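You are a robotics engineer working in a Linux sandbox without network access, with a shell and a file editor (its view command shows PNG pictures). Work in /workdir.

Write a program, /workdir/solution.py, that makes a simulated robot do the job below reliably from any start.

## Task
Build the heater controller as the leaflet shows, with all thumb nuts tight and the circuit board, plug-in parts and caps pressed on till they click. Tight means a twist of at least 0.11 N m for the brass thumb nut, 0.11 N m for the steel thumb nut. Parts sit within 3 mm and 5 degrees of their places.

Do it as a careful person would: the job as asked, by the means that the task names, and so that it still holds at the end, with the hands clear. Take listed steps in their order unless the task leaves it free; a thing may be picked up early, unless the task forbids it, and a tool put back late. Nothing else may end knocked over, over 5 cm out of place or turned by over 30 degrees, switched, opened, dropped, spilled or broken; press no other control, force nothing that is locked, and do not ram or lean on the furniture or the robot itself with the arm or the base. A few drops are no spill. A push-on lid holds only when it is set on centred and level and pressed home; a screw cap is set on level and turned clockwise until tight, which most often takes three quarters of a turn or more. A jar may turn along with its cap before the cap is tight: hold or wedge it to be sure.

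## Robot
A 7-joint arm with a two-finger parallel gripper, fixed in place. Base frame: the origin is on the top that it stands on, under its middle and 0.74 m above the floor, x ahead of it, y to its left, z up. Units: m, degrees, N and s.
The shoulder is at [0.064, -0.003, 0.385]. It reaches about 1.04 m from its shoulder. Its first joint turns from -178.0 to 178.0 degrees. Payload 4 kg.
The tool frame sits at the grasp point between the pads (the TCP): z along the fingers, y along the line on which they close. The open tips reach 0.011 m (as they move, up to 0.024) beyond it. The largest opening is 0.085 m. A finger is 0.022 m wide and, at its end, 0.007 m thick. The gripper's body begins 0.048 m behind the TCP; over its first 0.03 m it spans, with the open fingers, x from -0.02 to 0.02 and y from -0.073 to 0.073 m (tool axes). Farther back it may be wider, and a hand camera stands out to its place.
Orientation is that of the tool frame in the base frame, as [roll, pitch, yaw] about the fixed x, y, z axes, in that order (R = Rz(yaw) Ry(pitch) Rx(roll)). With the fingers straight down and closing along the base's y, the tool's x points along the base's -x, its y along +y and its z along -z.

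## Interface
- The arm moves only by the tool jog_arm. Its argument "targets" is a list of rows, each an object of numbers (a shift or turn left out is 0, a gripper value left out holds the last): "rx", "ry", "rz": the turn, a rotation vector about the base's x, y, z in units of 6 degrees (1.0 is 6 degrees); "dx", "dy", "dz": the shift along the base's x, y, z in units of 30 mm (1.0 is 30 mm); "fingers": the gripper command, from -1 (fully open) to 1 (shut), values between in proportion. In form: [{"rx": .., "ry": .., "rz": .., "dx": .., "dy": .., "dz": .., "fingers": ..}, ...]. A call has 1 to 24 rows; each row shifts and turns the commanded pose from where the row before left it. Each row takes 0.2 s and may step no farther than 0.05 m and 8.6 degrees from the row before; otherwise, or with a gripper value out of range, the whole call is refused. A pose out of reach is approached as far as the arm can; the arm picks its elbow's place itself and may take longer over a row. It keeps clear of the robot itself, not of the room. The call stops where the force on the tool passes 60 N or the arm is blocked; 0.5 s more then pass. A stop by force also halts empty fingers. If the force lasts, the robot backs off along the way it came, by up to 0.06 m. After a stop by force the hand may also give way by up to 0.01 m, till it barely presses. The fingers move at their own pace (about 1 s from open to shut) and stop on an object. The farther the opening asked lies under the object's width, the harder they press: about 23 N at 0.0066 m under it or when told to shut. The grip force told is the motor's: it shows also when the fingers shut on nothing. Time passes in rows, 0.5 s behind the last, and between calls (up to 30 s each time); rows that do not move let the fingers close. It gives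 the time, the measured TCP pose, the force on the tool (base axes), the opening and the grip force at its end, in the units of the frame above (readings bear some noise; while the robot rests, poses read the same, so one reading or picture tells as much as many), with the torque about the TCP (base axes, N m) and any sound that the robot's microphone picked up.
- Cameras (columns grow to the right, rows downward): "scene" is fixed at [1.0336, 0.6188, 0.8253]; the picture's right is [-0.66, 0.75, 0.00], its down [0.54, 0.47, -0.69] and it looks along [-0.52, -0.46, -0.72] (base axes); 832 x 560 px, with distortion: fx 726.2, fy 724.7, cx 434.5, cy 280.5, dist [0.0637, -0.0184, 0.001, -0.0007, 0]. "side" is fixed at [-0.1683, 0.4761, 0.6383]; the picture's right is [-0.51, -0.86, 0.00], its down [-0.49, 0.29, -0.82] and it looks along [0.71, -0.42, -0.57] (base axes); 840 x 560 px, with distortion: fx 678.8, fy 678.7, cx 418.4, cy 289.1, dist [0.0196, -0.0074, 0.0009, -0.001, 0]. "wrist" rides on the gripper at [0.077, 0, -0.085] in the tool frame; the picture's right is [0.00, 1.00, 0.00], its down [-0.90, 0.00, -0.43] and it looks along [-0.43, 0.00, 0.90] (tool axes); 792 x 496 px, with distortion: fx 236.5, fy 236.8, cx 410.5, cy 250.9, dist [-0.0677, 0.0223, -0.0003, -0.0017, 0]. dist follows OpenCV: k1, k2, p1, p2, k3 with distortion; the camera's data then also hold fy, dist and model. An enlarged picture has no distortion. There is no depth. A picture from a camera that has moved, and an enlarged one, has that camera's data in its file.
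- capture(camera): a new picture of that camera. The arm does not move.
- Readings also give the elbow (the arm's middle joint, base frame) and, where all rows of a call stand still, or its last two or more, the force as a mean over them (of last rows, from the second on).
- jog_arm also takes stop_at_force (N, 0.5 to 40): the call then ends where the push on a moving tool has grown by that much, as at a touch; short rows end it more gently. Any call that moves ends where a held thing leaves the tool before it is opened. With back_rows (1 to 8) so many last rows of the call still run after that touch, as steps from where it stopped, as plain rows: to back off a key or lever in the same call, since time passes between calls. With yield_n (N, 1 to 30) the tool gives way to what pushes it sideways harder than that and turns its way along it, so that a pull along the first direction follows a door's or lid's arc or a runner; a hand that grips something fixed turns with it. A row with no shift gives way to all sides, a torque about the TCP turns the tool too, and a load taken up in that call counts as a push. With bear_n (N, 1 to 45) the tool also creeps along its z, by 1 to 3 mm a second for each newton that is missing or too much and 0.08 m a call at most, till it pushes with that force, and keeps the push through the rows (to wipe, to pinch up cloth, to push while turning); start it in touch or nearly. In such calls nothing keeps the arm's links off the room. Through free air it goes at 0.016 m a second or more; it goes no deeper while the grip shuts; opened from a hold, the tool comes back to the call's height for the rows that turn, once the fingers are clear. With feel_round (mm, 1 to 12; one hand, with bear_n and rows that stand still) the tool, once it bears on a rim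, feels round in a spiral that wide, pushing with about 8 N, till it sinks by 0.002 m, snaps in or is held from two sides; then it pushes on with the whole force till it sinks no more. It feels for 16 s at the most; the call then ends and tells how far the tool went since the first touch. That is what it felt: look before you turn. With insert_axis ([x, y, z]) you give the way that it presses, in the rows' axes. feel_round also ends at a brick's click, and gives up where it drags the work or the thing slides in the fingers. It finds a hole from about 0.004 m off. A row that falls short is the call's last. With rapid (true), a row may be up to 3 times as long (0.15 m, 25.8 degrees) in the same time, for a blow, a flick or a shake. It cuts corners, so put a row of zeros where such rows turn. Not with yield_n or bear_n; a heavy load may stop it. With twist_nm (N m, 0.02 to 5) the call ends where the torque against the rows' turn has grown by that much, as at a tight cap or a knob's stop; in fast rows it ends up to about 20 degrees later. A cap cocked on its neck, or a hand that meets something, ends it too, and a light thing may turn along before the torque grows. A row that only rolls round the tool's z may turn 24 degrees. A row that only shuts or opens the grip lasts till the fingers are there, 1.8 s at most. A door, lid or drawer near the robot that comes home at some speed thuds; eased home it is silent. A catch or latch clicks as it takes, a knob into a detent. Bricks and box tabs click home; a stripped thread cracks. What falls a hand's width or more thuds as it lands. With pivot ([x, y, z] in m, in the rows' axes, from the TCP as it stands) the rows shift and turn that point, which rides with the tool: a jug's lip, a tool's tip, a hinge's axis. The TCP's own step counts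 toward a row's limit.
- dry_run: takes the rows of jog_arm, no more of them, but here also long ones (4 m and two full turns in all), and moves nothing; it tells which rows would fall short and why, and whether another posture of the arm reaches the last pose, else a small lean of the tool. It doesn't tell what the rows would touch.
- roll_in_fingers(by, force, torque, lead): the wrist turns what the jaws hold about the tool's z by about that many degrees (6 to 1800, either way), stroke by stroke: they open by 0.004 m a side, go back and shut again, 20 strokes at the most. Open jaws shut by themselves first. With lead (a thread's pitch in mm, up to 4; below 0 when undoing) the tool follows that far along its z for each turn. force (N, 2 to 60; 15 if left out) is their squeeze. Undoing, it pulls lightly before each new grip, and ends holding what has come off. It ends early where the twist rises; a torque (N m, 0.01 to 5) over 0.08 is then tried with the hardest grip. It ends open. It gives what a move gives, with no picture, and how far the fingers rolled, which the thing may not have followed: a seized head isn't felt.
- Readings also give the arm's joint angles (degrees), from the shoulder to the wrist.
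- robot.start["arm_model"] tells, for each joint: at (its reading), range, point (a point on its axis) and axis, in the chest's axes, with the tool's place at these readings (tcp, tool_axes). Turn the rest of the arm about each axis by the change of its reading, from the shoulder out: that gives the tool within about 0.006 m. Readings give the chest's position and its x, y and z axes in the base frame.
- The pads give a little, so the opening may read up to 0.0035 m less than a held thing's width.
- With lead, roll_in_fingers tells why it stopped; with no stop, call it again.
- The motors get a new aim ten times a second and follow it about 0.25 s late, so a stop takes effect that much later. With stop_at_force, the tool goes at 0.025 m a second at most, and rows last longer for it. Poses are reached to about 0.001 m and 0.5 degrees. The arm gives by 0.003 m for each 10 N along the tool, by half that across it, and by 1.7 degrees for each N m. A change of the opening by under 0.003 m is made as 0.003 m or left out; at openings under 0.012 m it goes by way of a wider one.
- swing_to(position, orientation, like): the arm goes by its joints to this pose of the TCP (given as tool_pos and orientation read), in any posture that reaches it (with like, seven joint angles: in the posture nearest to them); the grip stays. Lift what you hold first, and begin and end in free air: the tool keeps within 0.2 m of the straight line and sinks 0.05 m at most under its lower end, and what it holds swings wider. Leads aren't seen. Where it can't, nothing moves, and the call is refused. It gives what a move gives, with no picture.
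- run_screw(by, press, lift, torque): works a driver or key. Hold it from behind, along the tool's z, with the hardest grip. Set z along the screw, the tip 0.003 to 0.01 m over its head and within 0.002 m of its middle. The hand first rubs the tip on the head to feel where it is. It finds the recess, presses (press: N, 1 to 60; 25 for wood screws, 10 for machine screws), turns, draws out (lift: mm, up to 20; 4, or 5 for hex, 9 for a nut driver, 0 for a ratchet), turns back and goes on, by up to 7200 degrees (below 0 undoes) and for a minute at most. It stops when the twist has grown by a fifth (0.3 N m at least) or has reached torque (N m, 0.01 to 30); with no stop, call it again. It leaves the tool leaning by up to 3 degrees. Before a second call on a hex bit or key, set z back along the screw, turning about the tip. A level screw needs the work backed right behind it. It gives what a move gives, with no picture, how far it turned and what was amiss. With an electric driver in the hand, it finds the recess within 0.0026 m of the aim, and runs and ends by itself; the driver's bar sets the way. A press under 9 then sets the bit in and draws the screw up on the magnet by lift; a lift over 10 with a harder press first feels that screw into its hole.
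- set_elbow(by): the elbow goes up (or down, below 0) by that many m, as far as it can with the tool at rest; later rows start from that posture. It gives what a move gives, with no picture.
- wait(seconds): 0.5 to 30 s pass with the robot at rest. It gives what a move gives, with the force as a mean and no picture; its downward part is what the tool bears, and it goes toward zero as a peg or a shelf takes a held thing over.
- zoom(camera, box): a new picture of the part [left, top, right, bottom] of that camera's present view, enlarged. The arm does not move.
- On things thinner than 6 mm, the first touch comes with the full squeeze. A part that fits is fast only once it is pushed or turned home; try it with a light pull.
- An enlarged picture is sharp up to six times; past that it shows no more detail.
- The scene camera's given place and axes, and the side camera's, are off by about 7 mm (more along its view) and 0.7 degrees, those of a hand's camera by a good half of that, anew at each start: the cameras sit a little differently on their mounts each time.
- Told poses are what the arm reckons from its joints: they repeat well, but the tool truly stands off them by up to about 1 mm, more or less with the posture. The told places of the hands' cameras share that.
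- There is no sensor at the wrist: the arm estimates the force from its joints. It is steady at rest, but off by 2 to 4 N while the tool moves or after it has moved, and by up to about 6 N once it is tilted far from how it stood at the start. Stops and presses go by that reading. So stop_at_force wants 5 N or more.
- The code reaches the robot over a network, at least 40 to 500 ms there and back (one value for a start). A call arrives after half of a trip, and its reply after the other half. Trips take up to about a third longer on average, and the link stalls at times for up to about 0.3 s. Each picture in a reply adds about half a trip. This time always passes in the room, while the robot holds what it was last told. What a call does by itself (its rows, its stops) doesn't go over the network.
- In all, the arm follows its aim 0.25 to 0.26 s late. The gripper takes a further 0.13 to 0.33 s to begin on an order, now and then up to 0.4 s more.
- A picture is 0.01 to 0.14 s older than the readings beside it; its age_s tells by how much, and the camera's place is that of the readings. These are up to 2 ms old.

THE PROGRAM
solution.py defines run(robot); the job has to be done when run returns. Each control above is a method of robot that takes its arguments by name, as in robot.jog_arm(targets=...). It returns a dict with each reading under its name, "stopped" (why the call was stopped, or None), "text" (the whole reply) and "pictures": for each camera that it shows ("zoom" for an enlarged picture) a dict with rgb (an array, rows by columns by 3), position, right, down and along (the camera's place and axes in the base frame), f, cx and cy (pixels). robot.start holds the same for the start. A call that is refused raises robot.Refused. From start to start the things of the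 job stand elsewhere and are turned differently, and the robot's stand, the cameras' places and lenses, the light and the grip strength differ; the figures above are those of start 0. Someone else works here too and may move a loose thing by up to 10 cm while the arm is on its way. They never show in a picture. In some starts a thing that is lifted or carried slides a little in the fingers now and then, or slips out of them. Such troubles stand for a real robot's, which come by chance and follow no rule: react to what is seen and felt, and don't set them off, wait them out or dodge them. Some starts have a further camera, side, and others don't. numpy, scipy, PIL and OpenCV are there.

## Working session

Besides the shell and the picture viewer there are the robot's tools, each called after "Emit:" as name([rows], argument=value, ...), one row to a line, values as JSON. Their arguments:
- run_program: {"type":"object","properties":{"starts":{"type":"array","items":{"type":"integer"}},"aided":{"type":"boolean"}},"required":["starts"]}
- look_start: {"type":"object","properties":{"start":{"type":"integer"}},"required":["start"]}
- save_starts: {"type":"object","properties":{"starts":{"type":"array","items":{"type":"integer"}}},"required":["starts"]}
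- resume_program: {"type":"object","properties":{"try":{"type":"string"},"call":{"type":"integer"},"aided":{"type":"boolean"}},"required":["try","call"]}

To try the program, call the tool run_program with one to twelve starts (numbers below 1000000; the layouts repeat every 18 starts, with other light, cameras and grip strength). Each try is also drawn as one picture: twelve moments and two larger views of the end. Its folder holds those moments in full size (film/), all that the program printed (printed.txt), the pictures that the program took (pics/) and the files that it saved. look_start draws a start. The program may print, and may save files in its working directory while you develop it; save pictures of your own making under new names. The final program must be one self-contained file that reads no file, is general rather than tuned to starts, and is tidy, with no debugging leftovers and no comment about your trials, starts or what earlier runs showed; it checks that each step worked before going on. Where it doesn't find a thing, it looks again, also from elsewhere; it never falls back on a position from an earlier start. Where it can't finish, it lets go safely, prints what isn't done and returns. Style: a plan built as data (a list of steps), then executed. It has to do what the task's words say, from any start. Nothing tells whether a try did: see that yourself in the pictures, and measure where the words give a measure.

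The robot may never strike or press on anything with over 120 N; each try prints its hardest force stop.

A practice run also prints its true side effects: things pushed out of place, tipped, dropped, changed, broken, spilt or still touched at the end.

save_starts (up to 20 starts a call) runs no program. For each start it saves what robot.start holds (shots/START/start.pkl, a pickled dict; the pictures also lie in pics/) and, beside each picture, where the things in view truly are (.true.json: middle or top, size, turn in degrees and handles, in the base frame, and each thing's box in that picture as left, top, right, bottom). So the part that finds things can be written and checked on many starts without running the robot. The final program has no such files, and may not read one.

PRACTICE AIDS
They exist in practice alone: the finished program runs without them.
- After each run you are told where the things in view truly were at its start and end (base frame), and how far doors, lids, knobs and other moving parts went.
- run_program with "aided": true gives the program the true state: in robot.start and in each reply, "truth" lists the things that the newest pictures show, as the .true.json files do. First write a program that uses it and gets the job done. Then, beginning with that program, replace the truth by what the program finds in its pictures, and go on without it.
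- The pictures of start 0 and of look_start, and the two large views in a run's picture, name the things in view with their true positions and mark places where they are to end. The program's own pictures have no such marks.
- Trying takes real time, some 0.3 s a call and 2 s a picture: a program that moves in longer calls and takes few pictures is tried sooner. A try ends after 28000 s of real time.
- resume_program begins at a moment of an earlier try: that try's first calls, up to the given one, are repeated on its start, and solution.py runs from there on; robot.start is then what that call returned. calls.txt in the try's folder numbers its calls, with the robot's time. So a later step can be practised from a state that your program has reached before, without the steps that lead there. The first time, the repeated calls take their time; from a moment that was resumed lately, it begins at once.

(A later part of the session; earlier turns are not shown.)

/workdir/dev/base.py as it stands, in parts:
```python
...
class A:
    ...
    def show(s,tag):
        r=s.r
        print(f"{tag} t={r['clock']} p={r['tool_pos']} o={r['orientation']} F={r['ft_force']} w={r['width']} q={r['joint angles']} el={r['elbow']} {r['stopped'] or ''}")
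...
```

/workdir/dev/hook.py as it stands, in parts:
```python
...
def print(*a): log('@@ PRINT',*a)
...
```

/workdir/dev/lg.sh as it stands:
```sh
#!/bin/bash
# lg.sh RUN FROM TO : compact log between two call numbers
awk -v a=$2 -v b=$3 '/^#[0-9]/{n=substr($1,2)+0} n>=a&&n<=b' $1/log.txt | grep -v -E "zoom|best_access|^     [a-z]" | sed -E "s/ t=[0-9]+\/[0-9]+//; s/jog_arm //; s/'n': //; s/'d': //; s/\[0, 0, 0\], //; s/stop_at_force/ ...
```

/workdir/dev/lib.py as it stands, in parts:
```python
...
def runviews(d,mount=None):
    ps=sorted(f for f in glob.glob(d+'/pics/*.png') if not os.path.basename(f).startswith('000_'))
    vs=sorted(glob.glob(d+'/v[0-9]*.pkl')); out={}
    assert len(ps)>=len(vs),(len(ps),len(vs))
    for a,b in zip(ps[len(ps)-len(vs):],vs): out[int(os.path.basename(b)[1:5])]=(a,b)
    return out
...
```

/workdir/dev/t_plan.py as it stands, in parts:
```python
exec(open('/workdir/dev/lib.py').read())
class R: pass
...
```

View /workdir/runs/011_start4/film.png

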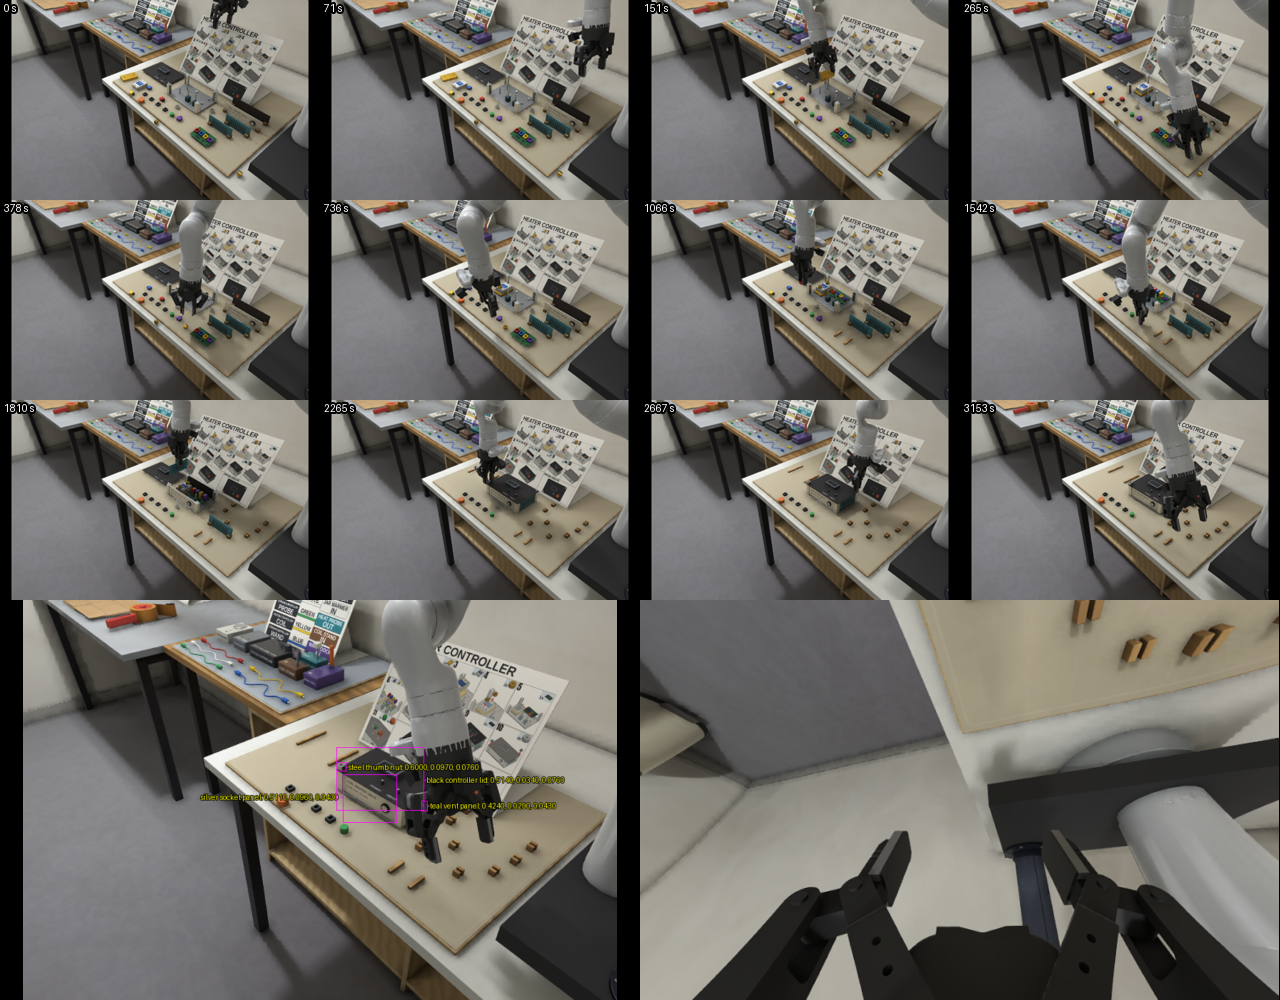

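```bash
cd /workdir; for s in 0 4 11; do echo == $s; awk '/^#[0-9]/{n=$1} /fit\[align\]/{l=$0; ln=n} /== align/{print ln, $3,$4, substr(l,index(l,"body"),200)}' runs/011_start$s/log.txt | sed -E 's/moved \[[^]]*\] //' | cut -c1-120; done
```

```text
== 0
#75 heat sink body 0.77 at [-0.04 -0.22 0.27 | -0.01 0.02 -0.00]
#106 relay 4s body 0.78 at [0.05 -0.40 0.16 | -0.00 -0.00 0.01]
#169 brass nut body 0.88 at [0.01 0.27 0.16 | 0.01 -0.01 -0.09]
#215 brass nut body 0.88 at [0.12 -0.40 0.09 | -0.00 -0.01 -0.06]
#251 circuit board body 0.65 at [0.22 -0.51 0.17 | 0.00 0.00 -0.05]
#315 red plug body 0.89 at [-29.87 -20.45 8.57 | 0.17 -0.01 -0.05]
#375 blue plug body 0.86 at [-29.94 -20.56 8.59 | 0.17 -0.01 -0.05]
#512 yellow plug body 0.84 at [-29.98 -20.56 8.54 | 0.17 -0.01 -0.09]
#576 purple plug body 0.81 at [-30.71 -20.43 8.61 | 0.17 -0.01 -0.08]
#619 silver panel body 0.74 at [-0.62 -0.86 0.10 | -0.01 0.01 -0.21]
#654 black panel body 0.64 at [-0.33 -0.40 -0.07 | 0.00 0.00 -0.23]
#691 black panel body 0.74 at [-0.47 -0.50 0.01 | -0.00 -0.00 -0.20]
#729 vent panel body 0.78 at [-0.50 -0.73 0.01 | 0.00 0.00 -0.24]
#765 vent panel body 0.80 at [-0.90 -0.57 0.08 | -0.00 0.01 -0.25]
#795 vent panel body 0.78 at [-0.60 -0.60 0.04 | 0.00 0.00 -0.25]
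#853 vent panel body 0.78 at [-1.03 -0.66 0.11 | 0.00 0.01 -0.21]
#879 vent panel body 0.79 at [-0.71 -0.57 0.08 | 0.00 0.01 -0.20]
#914 vent panel body 0.72 at [-0.53 -0.61 0.17 | 0.00 0.00 -0.18]
#931 vent panel body 0.69 at [-0.76 -0.63 0.15 | 0.00 0.00 -0.17]
#948 vent panel body 0.71 at [-0.45 -0.66 0.18 | 0.01 0.00 -0.22]
#959 vent panel body 0.75 at [-0.53 -0.37 0.16 | 0.01 -0.00 -0.20]
#978 vent panel body 0.70 at [-0.90 -0.57 0.11 | 0.00 0.00 -0.20]
#986 vent panel body 0.67 at [-0.75 -0.63 0.15 | 0.00 -0.00 -0.19]
#994 vent panel body 0.72 at [-0.74 -0.69 0.17 | 0.00 0.00 -0.22]
#1011 vent panel body 0.68 at [-0.45 -0.60 0.17 | 0.00 -0.00 -0.22]
#1030 vent panel body 0.69 at [-0.65 -0.56 0.19 | 0.00 -0.00 -0.23]
#1041 vent panel body 0.71 at [-0.69 -0.22 0.18 | 0.01 -0.01 -0.21]
#1049 vent panel body 0.74 at [-0.73 -0.30 0.15 | 0.01 -0.00 -0.21]
#1066 vent panel body 0.73 at [-0.60 -0.41 0.14 | 0.01 -0.00 -0.19]
#1082 vent panel body 0.76 at [-0.79 -0.24 0.14 | 0.01 -0.00 -0.22]
#1090 vent panel body 0.74 at [-0.76 -0.33 0.13 | 0.01 -0.00 -0.23]
#1107 vent panel body 0.72 at [-0.53 -0.37 0.15 | 0.01 -0.00 -0.21]
#1124 vent panel body 0.76 at [-0.67 -0.32 0.15 | 0.01 -0.00 -0.26]
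#1146 vent panel body 0.68 at [-0.61 -0.15 0.15 | 0.01 -0.00 -0.21]
#1154 vent panel body 0.80 at [-0.67 0.02 0.18 | 0.01 -0.01 -0.23]
#1162 vent panel body 0.76 at [-0.53 -0.24 0.16 | 0.01 -0.00 -0.24]
#1173 vent panel body 0.75 at [-0.76 -0.28 0.12 | 0.01 -0.00 -0.22]
#1195 vent panel body 0.78 at [-0.57 -0.33 0.13 | 0.01 -0.00 -0.23]
#1209 vent panel body 0.74 at [-0.49 -0.17 0.17 | 0.01 -0.00 -0.24]
#1223 vent panel body 0.74 at [-0.56 -0.44 0.10 | 0.01 -0.00 -0.23]
#1231 vent panel body 0.75 at [-0.69 -0.21 0.18 | 0.01 -0.00 -0.24]
== 4
#53 heat sink body 0.83 at [-0.34 0.32 0.22 | -0.02 -0.00 0.01]
#84 relay 4s body 0.83 at [-0.13 0.45 0.33 | -0.01 -0.00 0.00]
#183 brass nut body 0.85 at [-0.08 0.43 0.22 | 0.00 -0.01 0.03]
#243 brass nut body 0.92 at [0.25 0.09 0.19 | -0.00 -0.01 -0.05]
#275 circuit board body 0.72 at [0.23 -0.23 0.08 | -0.01 0.00 -0.10]
#354 red plug body 0.89 at [-29.56 -20.03 8.38 | 0.03 -0.10 -0.04]
#412 blue plug body 0.85 at [-29.52 -20.08 8.57 | 0.03 -0.10 -0.02]
#488 yellow plug body 0.86 at [-29.59 -20.47 8.53 | 0.03 -0.10 -0.04]
#548 purple plug body 0.76 at [-29.63 -20.30 8.58 | 0.03 -0.10 -0.03]
#585 silver panel body 0.77 at [0.05 -0.16 0.19 | -0.02 0.00 -0.19]
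#628 black panel body 0.71 at [0.58 -0.33 -0.18 | -0.00 -0.01 -0.15]
#666 vent panel body 0.86 at [-0.09 -0.03 0.06 | 0.00 0.01 -0.17]
#702 vent panel body 0.80 at [0.47 0.17 0.04 | -0.00 0.00 -0.12]
#738 vent panel body 0.82 at [0.02 0.37 0.02 | -0.01 0.00 -0.23]
#774 vent panel body 0.81 at [0.07 0.23 -0.00 | -0.01 0.00 -0.21]
#810 vent panel body 0.79 at [-0.04 0.30 0.01 | -0.01 0.00 -0.22]
#854 vent panel body 0.81 at [0.42 -1.02 0.03 | 0.00 0.00 -0.21]
#891 lid 11s body 0.00 at [0.00 0.00 0.00 | 0.00 0.00 0.00]
#928 steel nut body 0.00 at [0.00 0.00 0.00 | 0.00 0.00 0.00]
#962 steel nut body 0.80 at [-0.32 0.49 -0.02 | -0.00 0.00 -0.01]
== 11
#53 heat sink body 0.80 at [0.30 -0.26 0.33 | -0.01 0.02 -0.04]
#81 relay 3s body 0.80 at [0.16 0.37 0.35 | -0.01 0.01 -0.02]
#114 brass nut body 0.90 at [0.07 -0.20 0.34 | 0.01 -0.01 -0.03]
#188 brass nut body 0.81 at [-0.52 -0.17 0.23 | -0.01 -0.00 0.10]
#220 circuit board body 0.88 at [0.20 -0.16 0.16 | -0.00 0.00 -0.08]
#300 red plug body 0.93 at [-30.63 -19.99 8.75 | 0.02 -0.08 -0.02]
#372 blue plug body 0.92 at [-30.42 -19.92 8.78 | 0.02 -0.08 -0.01]
#433 yellow plug body 0.85 at [-30.34 -19.87 8.78 | 0.02 -0.08 0.00]
#508 purple plug body 0.82 at [-29.84 -19.93 8.80 | 0.02 -0.08 -0.00]
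#544 silver panel body 0.76 at [-0.23 -0.20 0.06 | -0.00 -0.01 -0.11]
#579 black panel body 0.79 at [0.11 0.05 0.05 | 0.00 0.00 -0.07]
#617 vent panel body 0.84 at [-0.05 -0.27 0.04 | -0.01 0.00 -0.11]
#644 vent panel body 0.82 at [-0.33 -0.39 0.16 | -0.01 0.01 -0.10]
#677 vent panel body 0.84 at [-0.23 -0.03 0.13 | -0.01 0.01 -0.12]
#713 vent panel body 0.82 at [-0.25 -0.22 0.06 | -0.01 0.00 -0.09]
#742 vent panel body 0.27 at [0.14 -0.07 0.00 | -0.00 0.00 0.11]
#773 vent panel body 0.21 at [0.30 0.27 -0.01 | -0.00 0.00 0.02]
#811 vent panel body 0.31 at [-1.28 0.85 -0.04 | 0.00 0.00 0.04]
```

```bash
cd /workdir; dev/lg.sh runs/011_start4 876 1010 190 | grep -v "fit\[see" | head -150
```

```text
#876 swing_to {err: 0.9} -> [  2.6  -8.2 132.6] F=[0.7, -0.8, -3.2] w=32.0
#877 {2, [0.0, 0.0, -20.0]} -> [  1.8  -7.8 112.1] F=[-1.1, -0.5, -2.8] w=32.0
   fit[align] body 0.00 moved [0.00 0.00 0.00 | 0.00 0.00 0.00] at [0.00 0.00 0.00 | 0.00 0.00 0.00]
#880 {3, [-0.01, -0.07, -19.49]} -> [ 1.9 -7.8 92.6] F=[-0.7, -1.0, -3.2] w=32.0
   fit[align] body 0.00 moved [0.00 0.00 0.00 | 0.00 0.00 0.00] at [0.00 0.00 0.00 | 0.00 0.00 0.00]
#883 {1, [-0.15, 0.11, 0.12]} -> [ 1.8 -7.8 93.1] F=[-0.9, -0.9, -3.3] w=32.0
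   fit[align] body 0.00 moved [0.00 0.00 0.00 | 0.00 0.00 0.00] at [0.00 0.00 0.00 | 0.00 0.00 0.00]
#886 {1, [-0.25, 0.01, -0.32]} -> [ 1.7 -7.8 92.2] F=[-1.1, -1.0, -3.0] w=32.0
   fit[align] body 0.00 moved [0.00 0.00 0.00 | 0.00 0.00 0.00] at [0.00 0.00 0.00 | 0.00 0.00 0.00]
#889 {1, [-0.26, -0.05, 0.18]} -> [ 2.5 -8.  93.3] F=[-0.4, -0.6, -3.1] w=32.0
   fit[align] body 0.00 moved [0.00 0.00 0.00 | 0.00 0.00 0.00] at [0.00 0.00 0.00 | 0.00 0.00 0.00]
== align lid 11s
   height 15.69
#892 {saf: 7, 5, [0.0, 0.0, -18.69]} -> [ 1.9 -8.2 77.5] F=[-0.3, -0.8, -3.1] w=32.0 stopped in row 5: TOUCH
   height 0.43
   height 0.43
   height 0.43
#893 {1, w: 41.2} -> [ 1.9 -8.2 77.6] F=[0.2, -0.7, -0.9] w=41.2
#894 {4, [-0.16, -0.24, 45.0]} -> [  1.4  -8.9 122.4] F=[-0.1, -1.6, -1.8] w=41.2
   fit[check] body 0.84 moved [-0.07 -0.07 0.17 | -0.07 -0.12 0.03] at [0.43 -0.57 50.57 | -0.07 -0.12 0.03]
== check lid 1s
@@ DONE lid [0.43 -0.57 50.57 | -0.07 -0.12 0.03] 35s
#### STATE 895 begin steel nut
#896 {1, w: 85.0} -> [  1.4  -8.4 122. ] F=[-0.1, -1.5, -1.9] w=84.8
#897 swing_to {err: 0.4} -> [-24.3 -19.4 163. ] F=[-0.4, -0.7, -1.5] w=84.8
#898 swing_to {err: 0.7} -> [-68.2 -17.9 148.4] F=[-0.6, -1.1, -1.0] w=84.8
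#899 swing_to {err: 0.7} -> [-137.7    8.2   99.4] F=[0.8, -1.6, -0.5] w=84.8
#900 {2, [0.0, 0.0, -20.0]} -> [-136.8    8.1   78.9] F=[-0.3, -0.7, -0.3] w=84.8
#902 {2, [0.0, 0.0, 20.0]} -> [-136.9    7.9   99.7] F=[-0.2, -1.0, -1.4] w=84.8
#903 swing_to {err: 0.9} -> [-136.3    6.   103.1] F=[-0.7, -1.5, -1.4] w=84.8
#904 swing_to {err: 1.4} -> [-97.2  25.4 123. ] F=[-0.5, -1.7, -0.3] w=84.8
   fit[inspect] steel nut 0.66 moved [-0.49 -0.10 -0.04 | -2.90 1.19 6.92] at [-124.99 1.69 -6.26 | -0.11 -1.07 2.17]
== inspect steel nut 8s True [-125.09 1.68 -6.28 | -0.48 0.02 95.40] lean 1
== best_grasp steel nut 1s cost 19.6 tilt 0 w 18.0 open 30.0 gcost 7.5 [-0.00 0.00 28.21 | 180.00 0.00 90.00]
#906 {1, w: 30.0} -> [-97.2  25.6 122.9] F=[-0.5, -1.5, -0.6] w=30.0
#907 swing_to {err: 0.1} -> [-167.5    6.5   95.2] F=[0.9, -0.6, -0.7] w=30.0
#908 swing_to {err: 1.2} -> [-125.4    1.9  106.9] F=[-1.1, -1.1, -1.4] w=30.0
#909 {4, [0.0, 0.0, -40.0]} -> [-126.5    2.2   66.6] F=[-0.2, -0.2, -0.5] w=30.0
   fit[take] body 0.87 moved [-0.41 0.28 -0.00 | -0.01 -0.05 -0.03] at [-125.51 1.96 -6.28 | -0.53 0.04 95.38]
#911 {3, [-0.25, 0.29, -23.0]} -> [-126.     2.3   43.5] F=[-0.4, -1.5, -1.2] w=30.0
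#912 {saf: 12, 5, [0.22, -0.0, -22.0]} -> [-126.2    1.9   21.2] F=[-0.5, -1.1, -1.4] w=30.0
#913 {1, w: 0.0} -> [-126.2    1.9   21.5] F=[-1.1, -1.1, -1.2] w=17.6
#914 {4, [0.0, 0.0, 20.0]} -> [-126.4    2.    41.7] F=[-0.8, -1.5, -2.8] w=17.6
#915 {4, [0.0, 0.0, 71.48]} -> [-126.2    1.9  113.2] F=[0.0, -1.0, -2.4] w=17.6
== take steel nut 8s
#917 swing_to {err: 1.6} -> [-51.1 -17.2 144.7] F=[-0.4, -1.0, -1.7] w=17.6
#918 swing_to {err: 1.7} -> [ 20.7   7.8 159.8] F=[-1.0, -1.4, -1.8] w=17.6
#919 swing_to {err: 1.9} -> [ 88.9  59.4 130.7] F=[-0.5, -1.4, -1.5] w=17.6
#920 {2, [0.0, 0.0, -20.0]} -> [ 89.2  58.8 110.9] F=[-0.3, -0.8, -1.0] w=17.6
   fit[align] body 0.23 moved [0.16 0.30 0.01 | -0.00 -0.00 0.01] at [0.15 0.30 0.01 | -0.00 -0.00 0.01]
#923 {3, [0.19, 0.29, -19.48]} -> [89.7 59.3 91.4] F=[-0.2, -1.2, -0.9] w=17.6
   fit[align] body 0.00 moved [0.00 0.00 0.00 | 0.00 0.00 0.00] at [0.00 0.00 0.00 | 0.00 0.00 0.00]
#926 {1, [-0.63, 0.27, 0.04]} -> [88.9 60.1 91.5] F=[0.1, -1.3, -1.1] w=17.6
   fit[align] body 0.00 moved [0.00 0.00 0.00 | 0.00 0.00 0.00] at [0.00 0.00 0.00 | 0.00 0.00 0.00]
== align steel nut 6s
   height 10.71
#929 {saf: 7, 4, [0.0, 0.0, -13.71]} -> [88.6 59.7 85.9] F=[0.2, -1.1, -0.6] w=17.6 stopped in row 4: TOUCH
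   height 5.16
   height 5.16
   height 5.16
#930 roll_in_fingers {by: 900, force: 15, torque: 0.14, lead: 0.8} -> [88.7 59.9 84.3] F=[-0.7, -1.0, -0.9] w=26.8  {fingers rolled: 810.0, strokes: 6} M=[0.24, -0.22, 0.05]
#931 roll_in_fingers {by: 900, force: 15, torque: 0.14, lead: 0.8} -> [88.7 59.2 82.9] F=[-0.1, -0.5, -1.6] w=25.6  {fingers rolled: 900.0, strokes: 6} M=[0.32, -0.01, 0.09]
#932 roll_in_fingers {by: 900, force: 15, torque: 0.14, lead: 0.8} -> [88.5 60.2 81.9] F=[0.0, -1.2, -1.4] w=25.6 the twist at the wrist rose to the torque asked for {fingers rolled: 487.0, 
   height 1.17
#933 roll_in_fingers {by: 90, force: 25, torque: 0.2, lead: 0.8} -> [88.7 60.4 81.6] F=[-0.2, -0.2, -1.0] w=25.6 the twist at the wrist rose to the torque asked for {fingers rolled: 2.0, str
#934 {1, w: 30.0} -> [88.7 60.4 81.5] F=[-0.3, -0.2, -0.9] w=29.6
#935 {4, [-0.03, -0.39, 45.0]} -> [ 88.5  60.  126.6] F=[-0.5, -1.4, -0.7] w=29.6
   fit[check] body 0.82 moved [0.21 -0.04 0.14 | 0.17 -0.34 -0.22] at [89.22 58.46 54.54 | -0.17 0.34 179.78]
== check steel nut 1s
@@ DONE steel nut [89.22 58.46 54.54 | -0.17 0.34 179.78] 187s
#### STATE 936 begin steel nut
#937 {1, w: 85.0} -> [ 88.6  59.8 126.2] F=[-0.6, -1.5, -0.6] w=85.2
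#938 swing_to {err: 1.7} -> [ 70.3  85.4 168.8] F=[0.3, -0.7, -2.1] w=85.2
#939 swing_to {err: 1.9} -> [ -7.8 108.   79.2] F=[0.4, -1.4, -1.9] w=85.2
#941 swing_to {err: 0.6} -> [ 19.3 120.2 154.6] F=[-0.5, -1.2, -2.1] w=85.2
#942 swing_to {err: 3.1} -> [-11.6 103.1  99.9] F=[0.3, -1.0, -1.6] w=85.2
#943 {2, [0.0, 0.0, -20.0]} -> [-11.4 103.1  79.7] F=[-1.0, -1.4, -0.9] w=85.2
   fit[inspect] steel nut 0.89 moved [-2.28 1.11 0.60 | 2.94 5.22 -2.45] at [-11.44 95.22 -6.03 | -0.16 -1.47 -5.54]
== inspect steel nut 7s True [-11.44 95.22 -6.03 | -0.16 -1.47 -5.54] lean 2
== best_grasp steel nut 0s cost 9.7 tilt 0 w 18.0 open 30.0 gcost 7.5 [-0.00 -0.00 28.21 | -180.00 0.00 105.00]
#945 {1, w: 30.0} -> [-11.5 103.   79.8] F=[-0.9, -1.3, -1.0] w=30.0
#946 {2, [0.0, 0.0, 20.0]} -> [-11.4 103.   99.5] F=[-0.7, -0.6, -1.6] w=30.0
#947 swing_to {err: 1.3} -> [-13.2  96.2 107. ] F=[-0.4, -0.9, -2.0] w=30.0
#948 {4, [0.0, 0.0, -40.0]} -> [-13.4  95.7  67.2] F=[-0.6, -1.1, -1.2] w=30.0
   fit[take] body 0.78 moved [0.10 -0.03 0.03 | -0.02 -0.00 -0.08] at [-11.34 95.19 -6.00 | -0.18 -1.48 -5.62]
#950 {3, [0.7, -0.15, -22.97]} -> [-12.4  95.8  43.6] F=[-0.6, -0.5, -0.8] w=30.0
#951 {saf: 12, 5, [0.58, -0.13, -21.99]} -> [-12.   95.9  21.2] F=[-0.4, -1.0, -0.6] w=30.0
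#952 {1, w: 0.0} -> [-12.1  96.1  22.1] F=[-0.4, -1.3, -0.5] w=17.6
#953 {4, [0.0, 0.0, 20.0]} -> [-11.9  95.8  42.5] F=[0.1, -0.8, -1.8] w=17.6
#954 {4, [0.0, 0.0, 71.2]} -> [-12.2  95.5 113.4] F=[-0.2, -1.0, -1.3] w=17.6
== take steel nut 8s
#956 swing_to {err: 2.6} -> [-89.3 -59.4 131.4] F=[-0.5, -0.6, -2.2] w=17.6
#957 {2, [0.0, 0.0, -20.0]} -> [-89.6 -59.6 111. ] F=[-0.4, -1.2, -0.6] w=17.6
   fit[align] body 0.66 moved [-0.16 0.29 -0.02 | 0.00 -0.00 -0.01] at [-0.17 0.29 -0.02 | 0.00 -0.00 -0.01]
#960 {3, [-0.16, 0.4, -19.52]} -> [-89.6 -58.5  91.4] F=[-0.7, -0.9, -0.5] w=17.6
   fit[align] body 0.80 moved [-0.32 0.49 -0.02 | -0.00 0.00 -0.01] at [-0.32 0.49 -0.02 | -0.00 0.00 -0.01]
== align steel nut 3s
   height 10.89
#963 {saf: 7, 4, [0.0, 0.0, -13.89]} -> [-88.8 -58.8  86.4] F=[-0.8, -1.6, 0.6] w=17.6 stopped in row 4: TOUCH
   height 5.38
   height 5.38
   height 5.38
#964 roll_in_fingers {by: 900, force: 15, torque: 0.14, lead: 0.8} -> [-89.6 -58.4  85.7] F=[-1.1, -0.5, -0.9] w=26.8  {fingers rolled: 900.0, strokes: 6} M=[0.32, -0.22, 0.01]
#965 roll_in_fingers {by: 900, force: 15, torque: 0.14, lead: 0.8} -> [-89.2 -59.4  85.8] F=[-0.7, 0.1, -1.9] w=25.6  {fingers rolled: 900.0, strokes: 6} M=[0.16, -0.11, -0.05]
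#966 roll_in_fingers {by: 900, force: 15, torque: 0.14, lead: 0.8} -> [-89.3 -59.2  85.7] F=[-0.1, -0.5, -2.7] w=26.0 the twist at the wrist rose to the torque asked for {fingers rolled: 327
   height 4.69
#967 roll_in_fingers {by: 900, force: 15, torque: 0.14, lead: 0.8} -> [-89.2 -59.2  85.8] F=[-0.9, 0.0, -1.1] w=25.6 the twist at the wrist rose to the torque asked for {fingers rolled: 1.0,
   height 4.79
#968 roll_in_fingers {by: 90, force: 25, torque: 0.2, lead: 0.8} -> [-89.2 -59.   85.8] F=[-0.6, -0.1, -1.5] w=25.6 the twist at the wrist rose to the torque asked for {fingers rolled: 12.0,
#969 {1, w: 30.0} -> [-89.2 -59.   85.8] F=[-0.6, -0.1, -1.5] w=29.6
#970 {4, [-0.11, -1.05, 44.99]} -> [-89.2 -60.2 131.1] F=[0.5, -1.8, -2.4] w=29.6
   fit[check] body 0.84 moved [0.30 0.16 -0.59 | 0.14 -0.18 0.16] at [-90.02 -59.34 55.80 | 0.03 -0.22 30.15]
== check steel nut RAISED Trouble the steel nut does not sit right
@@ PRINT Trouble: the steel nut does not sit right.
@@ TROUBLE steel nut the steel nut does not sit right
#972 {2, [0.0, 0.0, 30.0]} -> [-89.  -60.7 160.4] F=[-0.1, -1.0, -2.7] w=29.6
#973 {1, w: 85.0} -> [-88.7 -60.5 161.2] F=[0.2, -1.5, -2.8] w=84.8
#974 swing_to {err: 0.3} -> [-75.9 -53.4 143.6] F=[-1.0, -0.5, -1.9] w=84.8
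#976 swing_to {err: 0.9} -> [-90.9 -72.5 143.1] F=[0.5, -0.7, -2.3] w=84.8
   fit[inspect] steel nut 0.86 moved [0.02 -0.62 -3.95 | -0.92 1.97 2.30] at [-88.78 -58.85 53.73 | 0.47 -0.76 98.08]
== inspect steel nut 8s True [-88.78 -58.85 53.73 | 0.47 -0.76 98.08] lean 1
== best_grasp steel nut 2s cost 8.2 tilt 0 w 18.0 open 30.0 gcost 7.5 [0.00 -0.00 28.21 | 180.00 0.00 -150.00]
#978 {1, w: 30.0} -> [-90.9 -72.5 143.1] F=[0.7, -0.7, -2.2] w=30.4
#979 swing_to {err: 0.7} -> [-87.9 -59.7 126.4] F=[-1.1, -1.7, -2.0] w=30.4
   fit[take] body 0.87 moved [-0.17 -0.10 0.00 | 0.03 -0.03 -0.01] at [-88.95 -58.95 53.73 | 0.43 -0.78 98.07]
#981 {3, [-0.41, 0.15, -23.0]} -> [-89.1 -59.9 103.5] F=[-0.7, -1.4, -1.4] w=30.4
#982 {saf: 12, 5, [-0.18, 0.27, -22.0]} -> [-88.8 -59.2  82. ] F=[0.0, -1.7, -0.9] w=30.4
#983 {1, w: 0.0} -> [-89.  -59.2  82. ] F=[0.2, -1.9, -0.4] w=18.0
#984 {5, [0.0, 0.0, 20.0]} -> [-87.8 -58.4  97.1] F=[3.6, 1.2, -13.1] w=18.0
#985 {1, [0.0, 0.0, 11.42]} -> [-88.5 -58.4 113. ] F=[3.1, 0.1, -12.6] w=18.4
== take steel nut 9s
#987 {2, [0.0, 0.0, 20.0]} -> [-88.2 -59.1 132.6] F=[0.9, 0.5, -13.3] w=18.4
#988 swing_to {err: 40.6} -> [-88.7 -60.2 136.6] F=[-1.5, -1.3, -1.0] w=0.0 the held thing left the tool
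@@ PRINT Trouble: the arm was stopped on its way (the held thing left the tool; the commanded pose is now the measured one).
@@ TROUBLE steel nut the arm was stopped on its way (the held thing left the tool; the commanded pose is now the measured one)
#989 {2, [0.0, 0.0, 30.0]} -> [-87.8 -60.5 166.2] F=[-1.8, -1.1, -1.7] w=0.0
#990 {1, w: 85.0} -> [-87.7 -60.5 165.8] F=[-1.7, -1.2, -1.4] w=85.2
#991 swing_to {err: 1.0} -> [-98.3 -69.3  99.5] F=[-0.1, -0.9, -1.2] w=85.2
#992 {2, [0.0, 0.0, -20.0]} -> [-98.3 -68.7  79.4] F=[-0.3, -0.7, -1.7] w=85.2
#994 {2, [0.0, 0.0, 20.0]} -> [-98.5 -69.1  99.8] F=[-0.4, -0.4, -2.3] w=85.2
#995 swing_to {err: 0.2} -> [-101.5  -26.   123.4] F=[-0.5, -2.0, -1.3] w=85.2
   fit[inspect] steel nut 0.30 moved [-2.06 2.89 -3.72 | 6.80 7.72 0.28] at [-90.12 -57.00 -9.95 | 5.21 -8.65 105.97]
== inspect steel nut 10s True [-90.05 -48.31 4.94 | 98.84 -8.90 -86.67] lean 99
== best_grasp steel nut 0s cost inf
== best_grasp steel nut 8s cost inf
== best_grasp steel nut 4s cost 74.7 tilt 90 w 18.0 open 30.0 gcost 27.1 [5.15 19.23 19.30 | 75.00 -90.00 0.00]
#997 {1, w: 30.0} -> [-101.6  -25.9  123.3] F=[-0.6, -2.0, -1.2] w=30.4
#998 swing_to {err: 0.6} -> [ -49.5 -107.1  122. ] F=[0.3, -0.7, -1.5] w=30.4
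#999 swing_to {err: 0.8} -> [-39.4 -99.5 119.5] F=[-0.6, -1.8, -2.1] w=30.4
#1000 swing_to {err: 2.7} -> [-118.8  -57.3  105.6] F=[-0.9, -0.9, -1.8] w=30.4
```

```bash
cd /workdir; dev/lg.sh runs/011_start0 884 990 190 | grep -v "fit\[align" | awk '/fit\[see/{c++; if(c%3) next} {print}' | head -100
```

```text
#884 {1, w: 85.0} -> [ 88.6  -0.2 102.6] F=[1.8, -0.1, -2.7] w=85.1
#885 swing_to {err: 0.9} -> [-203.9   13.6  112. ] F=[0.7, 0.6, -0.4] w=85.1
#887 swing_to {err: 0.9} -> [-244.1   84.9   95.4] F=[1.0, 2.1, -0.2] w=85.1
   fit[inspect] vent panel 0.87 moved [0.69 1.10 -0.11 | 3.04 0.02 -0.09] at [-254.74 12.43 -6.64 | 0.31 0.05 -0.05]
== inspect vent panel 4s True [-254.74 12.43 -6.64 | 0.31 0.05 -0.05] lean 0
== best_grasp vent panel 0s cost 17.0 tilt 20 w 2.9 open 14.8 gcost 0.5 [2.15 0.00 47.40 | 180.00 20.00 0.00]
#889 {1, w: 14.8} -> [-243.8   85.3   95.6] F=[1.3, 2.3, -0.2] w=14.9
#890 swing_to {err: 0.5} -> [-237.2   12.   103. ] F=[0.4, 2.6, -0.1] w=14.9
#891 {2, [0.0, 0.0, -20.0]} -> [-237.2   12.    82.7] F=[0.6, 1.1, 0.8] w=14.9
   fit[take] body 0.82 moved [-0.71 -0.18 0.03 | -0.01 -0.03 0.01] at [-255.45 12.25 -6.60 | 0.30 0.03 -0.04]
#893 {3, [-8.61, -0.04, -21.57]} -> [-245.9   12.1   61.6] F=[1.7, 0.2, 2.1] w=14.9
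#894 {saf: 12, 5, [-7.52, 0.12, -20.67]} -> [-253.3   12.1   41. ] F=[1.9, 1.8, 0.5] w=14.9
#895 {1, w: 0.0} -> [-253.2   12.1   41.1] F=[2.1, 0.9, 0.4] w=2.6
#896 {4, [0.0, 0.0, 20.0]} -> [-253.1   12.1   60.9] F=[1.0, 0.7, -2.0] w=2.6
#897 {4, [0.0, 0.0, 71.85]} -> [-253.5   11.6  133.2] F=[1.9, 0.5, -1.3] w=2.6
== take vent panel 7s
#899 swing_to {err: 1.1} -> [-90.   -2.2 139.8] F=[-0.8, 0.7, -2.5] w=2.6
#900 {2, [0.0, 0.0, -20.0]} -> [-90.6  -2.3 119.9] F=[0.9, 1.3, 0.4] w=2.6
#903 {3, [-0.81, 0.23, -19.4]} -> [-90.8  -2.5 100.7] F=[2.0, -1.0, -0.1] w=2.6
   fit[see_held] vent panel 0.71 moved [-0.28 -0.05 0.00 | 0.06 -0.46 -0.01] at [13.45 -0.10 45.62 | -179.90 18.56 0.01]
#906 {1, [0.21, -0.03, 0.04]} -> [-90.9  -2.2 100.4] F=[1.3, -0.6, -0.1] w=2.6
#909 {1, [0.19, 0.13, 0.17]} -> [-90.9  -2.3 101. ] F=[1.2, 1.3, -1.8] w=2.6
#912 {1, [0.22, 0.36, -0.27]} -> [-90.9  -1.6 100.5] F=[2.0, 1.1, -1.5] w=2.6
   fit[see_held] vent panel 0.69 moved [0.52 -0.01 0.02 | 0.00 0.55 0.04] at [13.77 -0.13 45.65 | -179.87 18.11 0.06]
== align vent panel 11s
   height 52.82
#915 {saf: 7, 14, [0.0, 0.0, -55.82]} -> [-90.6  -1.3  53.1] F=[1.2, -0.5, 0.0] w=2.6 stopped in row 14: TOUCH
   height 5.26
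   height 5.26
   height 5.26
   height 5.26
#916 {saf: 15, 3, [0.0, 0.0, -10.26]} -> [-90.7  -1.6  52.2] F=[0.8, -0.5, -1.9] w=2.6 stopped in row 3: TOUCH
   height 4.36
#917 {11, [0.05, 0.16, 51.03]} -> [-90.9  -1.4 103.4] F=[-0.2, 0.3, -2.0] w=2.6
#920 {1, [-0.13, 2.06, -2.39]} -> [-90.3   0.  100.9] F=[0.4, 0.2, -0.6] w=2.6
#923 {1, [-0.24, 0.23, -0.23]} -> [-90.9   0.6  99.9] F=[1.9, 0.2, -0.4] w=2.6
   fit[see_held] vent panel 0.54 moved [-0.20 -0.01 0.01 | -0.02 -0.13 0.07] at [13.81 -0.17 45.68 | -179.89 15.63 0.13]
#926 {1, [0.07, -0.34, 0.54]} -> [-91.1   0.6 100.4] F=[1.5, 0.2, -1.6] w=2.6
#929 {1, [0.25, -0.52, 0.06]} -> [-8.990e+01  1.000e-01  1.007e+02] F=[0.2, 1.1, -0.6] w=2.6
== align vent panel 12s
   height 52.77
#932 {saf: 7, 14, [0.0, 0.0, -55.77]} -> [-90.5  -0.7  52.4] F=[0.6, 1.0, -1.4] w=2.6 stopped in row 14: TOUCH
   height 4.59
   height 4.59
   height 4.59
   height 4.59
#933 {saf: 15, 3, [0.0, 0.0, -9.59]} -> [-90.3  -0.8  51.8] F=[0.4, -0.1, 0.3] w=2.6 stopped in row 3: TOUCH
   height 3.99
#934 {11, [-0.65, 1.33, 51.41]} -> [-91.9   1.5 103.6] F=[1.7, 0.4, -2.0] w=2.6
   fit[see_held] vent panel 0.72 moved [-0.36 -0.11 0.00 | 0.21 -1.19 -0.13] at [13.24 -0.29 45.70 | -179.66 14.29 0.05]
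#937 {1, [1.38, -0.16, -2.84]} -> [-90.    0.4 100.2] F=[1.7, 1.5, -1.2] w=2.6
#940 {1, [-0.43, 0.23, 0.07]} -> [-90.    0.6 100.5] F=[1.4, 1.6, -1.0] w=2.6
#943 {1, [-0.47, 0.27, -0.07]} -> [-90.5   1.3 100.4] F=[1.8, 0.9, -1.0] w=2.6
   fit[see_held] vent panel 0.73 moved [-0.02 -0.03 0.02 | 0.03 -0.02 0.01] at [13.24 -0.31 45.73 | -179.68 14.24 0.12]
#946 {1, [-0.08, -0.16, -0.03]} -> [-90.6   1.3 100.4] F=[1.9, 1.0, -1.2] w=2.6
== align vent panel 11s
   height 52.95
#949 {saf: 7, 14, [0.0, 0.0, -55.95]} -> [-90.9   0.5  52.3] F=[2.5, -0.3, -1.0] w=2.6 stopped in row 14: TOUCH
   height 4.54
   height 4.54
   height 4.54
   height 4.54
#950 {saf: 15, 3, [0.0, 0.0, -9.54]} -> [-90.4   0.8  51.6] F=[2.7, -0.5, -0.7] w=2.6 stopped in row 3: TOUCH
   height 3.83
#951 {11, [-0.2, 0.44, 51.56]} -> [-91.3   1.2 103.1] F=[0.4, 0.1, -2.1] w=2.6
#954 {1, [0.6, 0.25, -2.9]} -> [-90.1   1.2  99.7] F=[0.3, 0.1, -1.3] w=2.6
   fit[see_held] vent panel 0.70 moved [-0.23 0.01 0.01 | -0.03 -0.21 0.05] at [12.42 -0.38 45.77 | -179.63 12.67 0.12]
#957 {1, [-0.52, 0.01, 0.41]} -> [-90.8   1.6 101.1] F=[2.4, -0.1, -1.4] w=2.6
== align vent panel 7s
   height 53.54
#960 {saf: 7, 15, [0.0, 0.0, -56.54]} -> [-90.7   1.2  52.2] F=[2.1, -0.2, -1.5] w=2.6 stopped in row 15: TOUCH
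   height 4.67
   height 4.67
   height 4.67
   height 4.67
#961 {saf: 15, 3, [0.0, 0.0, -9.67]} -> [-90.7   0.9  51.2] F=[0.8, 0.3, 0.2] w=2.6 stopped in row 3: TOUCH
   height 3.66
#962 {11, [0.01, 1.09, 51.74]} -> [-90.9   3.1 103.2] F=[-0.2, -0.4, -2.6] w=2.6
@@ PRINT Trouble: the vent panel does not go in.
@@ TROUBLE vent panel the vent panel does not go in
#963 {4, [0.0, 0.0, 20.0]} -> [-91.1   2.9 122.6] F=[0.5, 0.1, -2.3] w=2.6
#964 {1, [0.0, 0.0, 9.37]} -> [-90.7   2.2 132.6] F=[-0.7, 0.4, -1.4] w=2.6
#965 {2, [0.0, 0.0, 20.0]} -> [-91.4   2.5 152.1] F=[1.8, 0.8, -1.6] w=2.6
#966 swing_to {err: 0.8} -> [-90.1   2.3 139.5] F=[0.5, -1.5, -0.4] w=2.6
#967 {2, [0.0, 0.0, -20.0]} -> [-90.5   2.2 120. ] F=[0.3, 1.0, 0.7] w=2.6
#970 {3, [-0.77, -0.52, -19.28]} -> [-91.3   1.1 100.6] F=[1.1, -0.5, -0.3] w=2.6
   fit[see_held] vent panel 0.70 moved [-0.08 0.02 0.00 | -0.00 0.26 0.07] at [12.41 -0.46 45.78 | -179.49 13.28 0.18]
#973 {1, [0.49, -0.16, -0.29]} -> [-90.6   1.9 100.7] F=[0.2, -0.9, -0.5] w=2.6
#976 {1, [-0.01, -0.63, -0.13]} -> [-90.7   0.6 100.4] F=[0.3, -0.8, -1.8] w=2.6
== align vent panel 8s
   height 52.50
#979 {saf: 7, 14, [0.0, 0.0, -55.5]} -> [-90.7   1.   51.1] F=[1.0, 0.1, 1.0] w=2.6 stopped in row 14: TOUCH
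   height 3.57
   height 3.57
   height 3.57
   height 3.57
#980 {saf: 15, 3, [0.0, 0.0, -8.57]} -> [-90.7   1.   51. ] F=[0.0, -0.6, 0.8] w=2.6 stopped in row 3: TOUCH
   height 3.47
#981 {11, [-0.36, 0.42, 51.92]} -> [-9.050e+01  1.000e-01  1.034e+02] F=[1.8, 0.9, -2.6] w=2.6
   fit[see_held] vent panel 0.74 moved [-0.09 0.03 0.00 | -0.03 -0.36 0.05] at [12.38 -0.51 45.79 | -179.45 12.82 0.14]
```

```bash
cd /workdir; cat dev/grid.py; cat > /tmp/a.py <<'E'
import sys; sys.path.insert(0,'/workdir/dev')
from lib import *
R=runviews('runs/011_start0'); ks=sorted(R)
print([k for k in ks if 890<k<925])
ims=[]
for k in (892,898,901,902,913,914):
    if k in R: ims.append(cv2.imread(R[k][0]))
h=ims[0].shape
out=np.vstack([np.hstack(ims[i:i+2]) for i in range(0,len(ims)-1,2)])
cv2.imwrite('/tmp/o.png',out)
E
python3 /tmp/a.py
```

```text
import sys, cv2, numpy as np
out=sys.argv[1]; nc=int(sys.argv[2]); sc=float(sys.argv[3]); ims=[cv2.imread(f) for f in sys.argv[4:]]
h=max(i.shape[0] for i in ims); w=max(i.shape[1] for i in ims)
L=[]
for f,i in zip(sys.argv[4:],ims):
    c=np.zeros((h,w,3),np.uint8); c[:i.shape[0],:i.shape[1]]=i
    c=cv2.resize(c,None,fx=sc,fy=sc,interpolation=cv2.INTER_AREA); cv2.putText(c,f.split('/')[-1][:-4],(3,14),0,0.45,(0,0,255),1); L.append(c)
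while len(L)%nc: L.append(L[0]*0)
cv2.imwrite(out,np.vstack([np.hstack(L[i:i+nc]) for i in range(0,len(L),nc)]))
[892, 898, 901, 902, 904, 905, 907, 908, 910, 911, 913, 914, 918, 919, 921, 922, 924]
```

View /tmp/o.png

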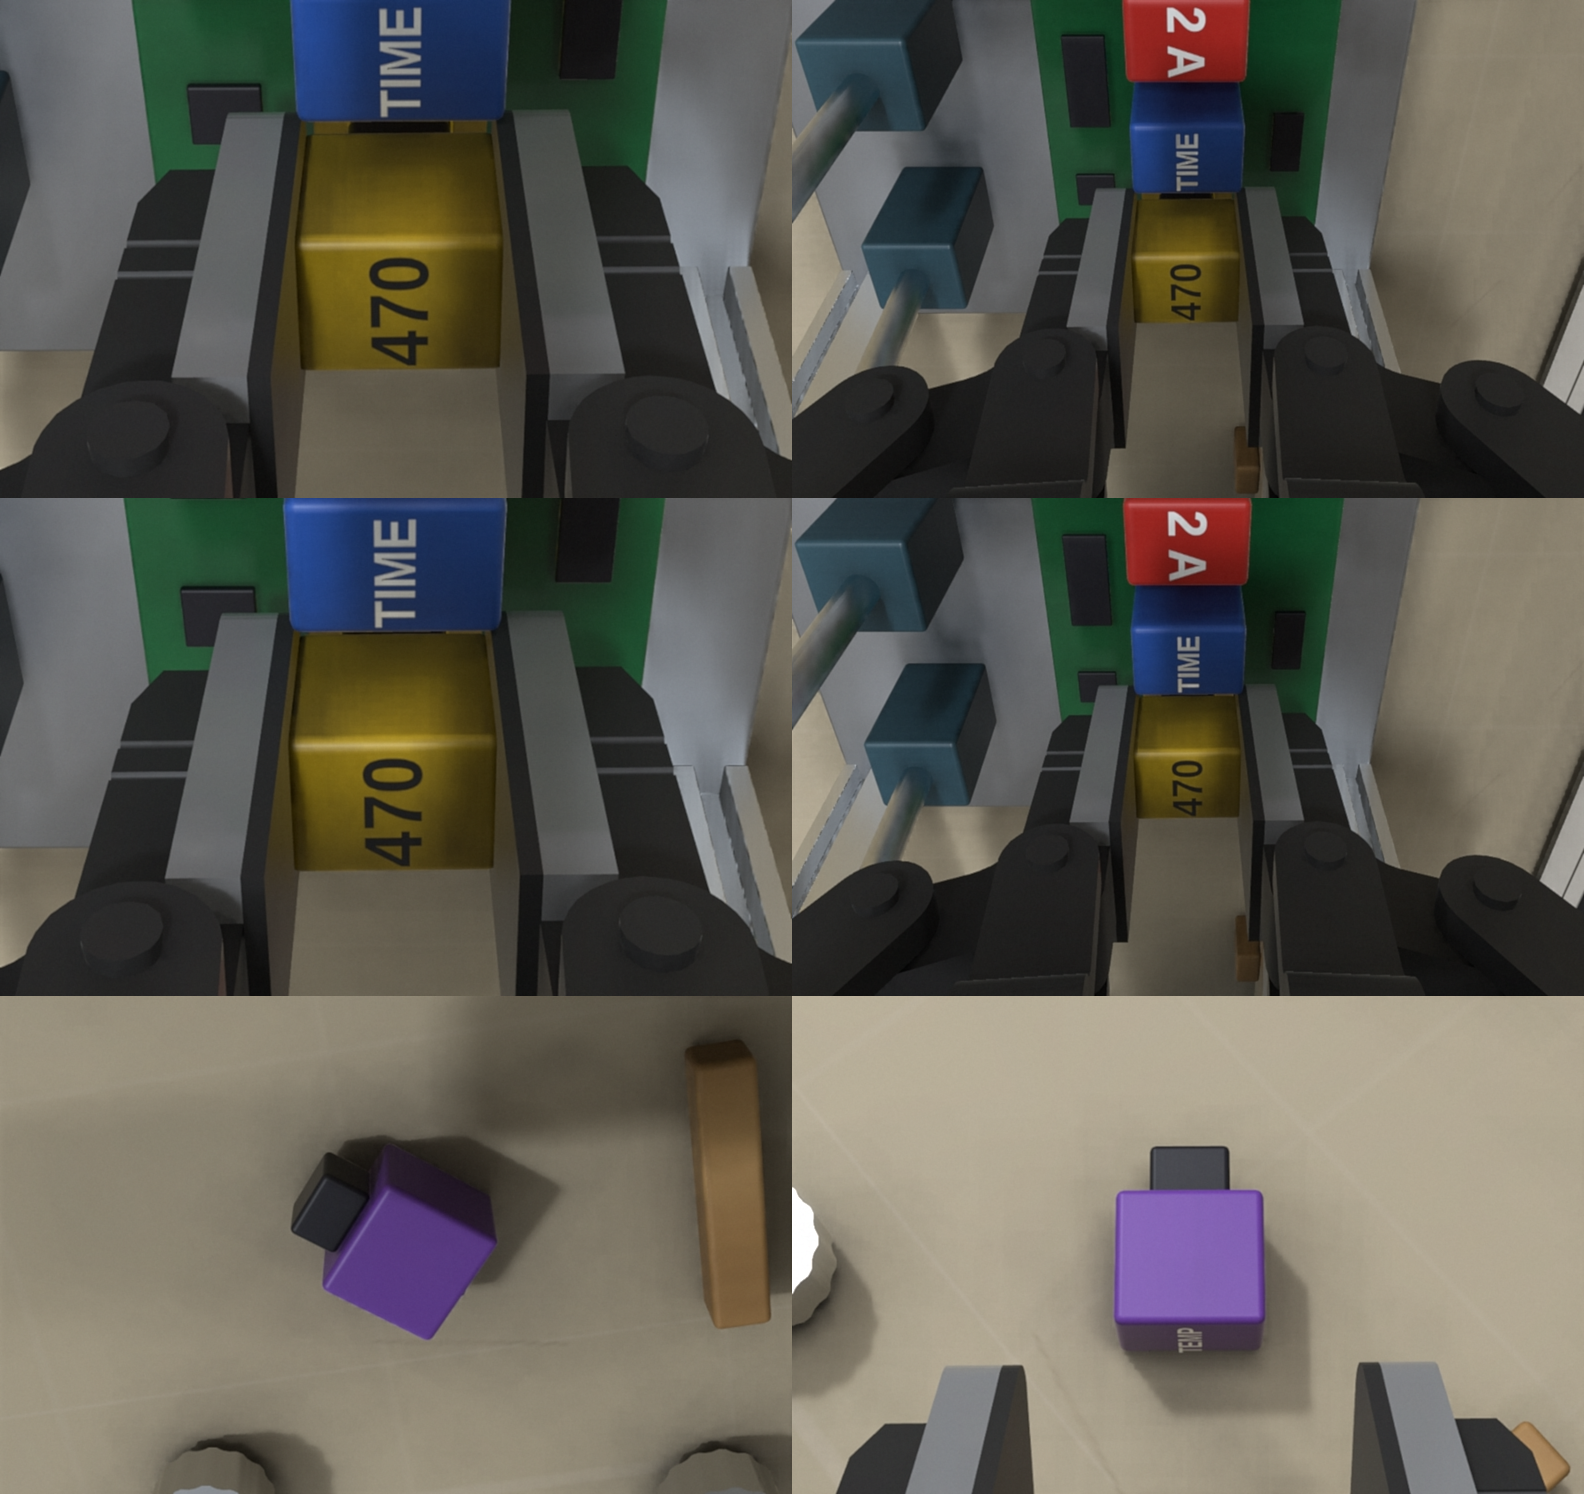

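```bash
cd /workdir; ls runs/011_start0/pics/*.png | wc -l; ls runs/011_start0/v*.pkl | wc -l; ls runs/011_start0/pics/*.png | xargs -n1 basename | awk 'NR%25==1' | tr '\n' ' '; head -8 runs/011_start0/calls.txt | cut -c1-200; ls runs/011_start0/pics | head; du -sh runs; df -h /workdir | tail -1
```

```text
475
472
000_scene.png 084_zoom.png 1039_zoom.png 1086_zoom.png 1135_zoom.png 1178_zoom.png 1227_zoom.png 1274_zoom.png 196_zoom.png 285_zoom.png 362_zoom.png 448_zoom.png 551_zoom.png 625_zoom.png 695_zoom.png 754_zoom.png 815_zoom.png 894_zoom.png 957_zoom.png 1 2.4 s jog_arm
2 4.5 s swing_to
3 6.7 s swing_to
4 6.8 s zoom
5 10.0 s swing_to
6 10.1 s zoom
7 18.4 s swing_to
8 18.8 s zoom
000_scene.json
000_scene.png
000_side.json
000_side.png
000_wrist.json
000_wrist.png
005_zoom.json
005_zoom.png
007_zoom.json
007_zoom.png
1.1G	runs
/dev/vda        252G  2.8G   79G   4% /
```

```bash
cd /workdir; python3 - <<'E'
import re
s=open('dev/lib.py').read()
s=s.replace("ps=sorted(f for f in glob.glob(d+'/pics/*.png') if not os.path.basename(f).startswith('000_'))","ps=sorted((f for f in glob.glob(d+'/pics/*.png') if not os.path.basename(f).startswith('000_')),key=lambda f:int(os.path.basename(f).split('_')[0]))")
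open('dev/lib.py','w').write(s)
E
cat > dev/show.py <<'E'
import sys; sys.path.insert(0,'/workdir/dev')
from lib import *
# show.py RUN ncols scale calls...
R=runviews('runs/'+sys.argv[1]); nc=int(sys.argv[2]); sc=float(sys.argv[3]); L=[]
for k in map(int,sys.argv[4:]):
    k=min(R,key=lambda j:abs(j-k)); im=cv2.resize(cv2.imread(R[k][0]),(int(792*sc),int(496*sc)),interpolation=cv2.INTER_AREA); cv2.putText(im,str(k),(3,14),0,0.5,(0,0,255),1); L.append(im)
while len(L)%nc: L.append(L[0]*0)
cv2.imwrite('/tmp/o.png',np.vstack([np.hstack(L[i:i+nc]) for i in range(0,len(L),nc)]))
E
python3 dev/show.py 011_start0 2 0.9 892 898 913 914
```

```text
(no output)
```

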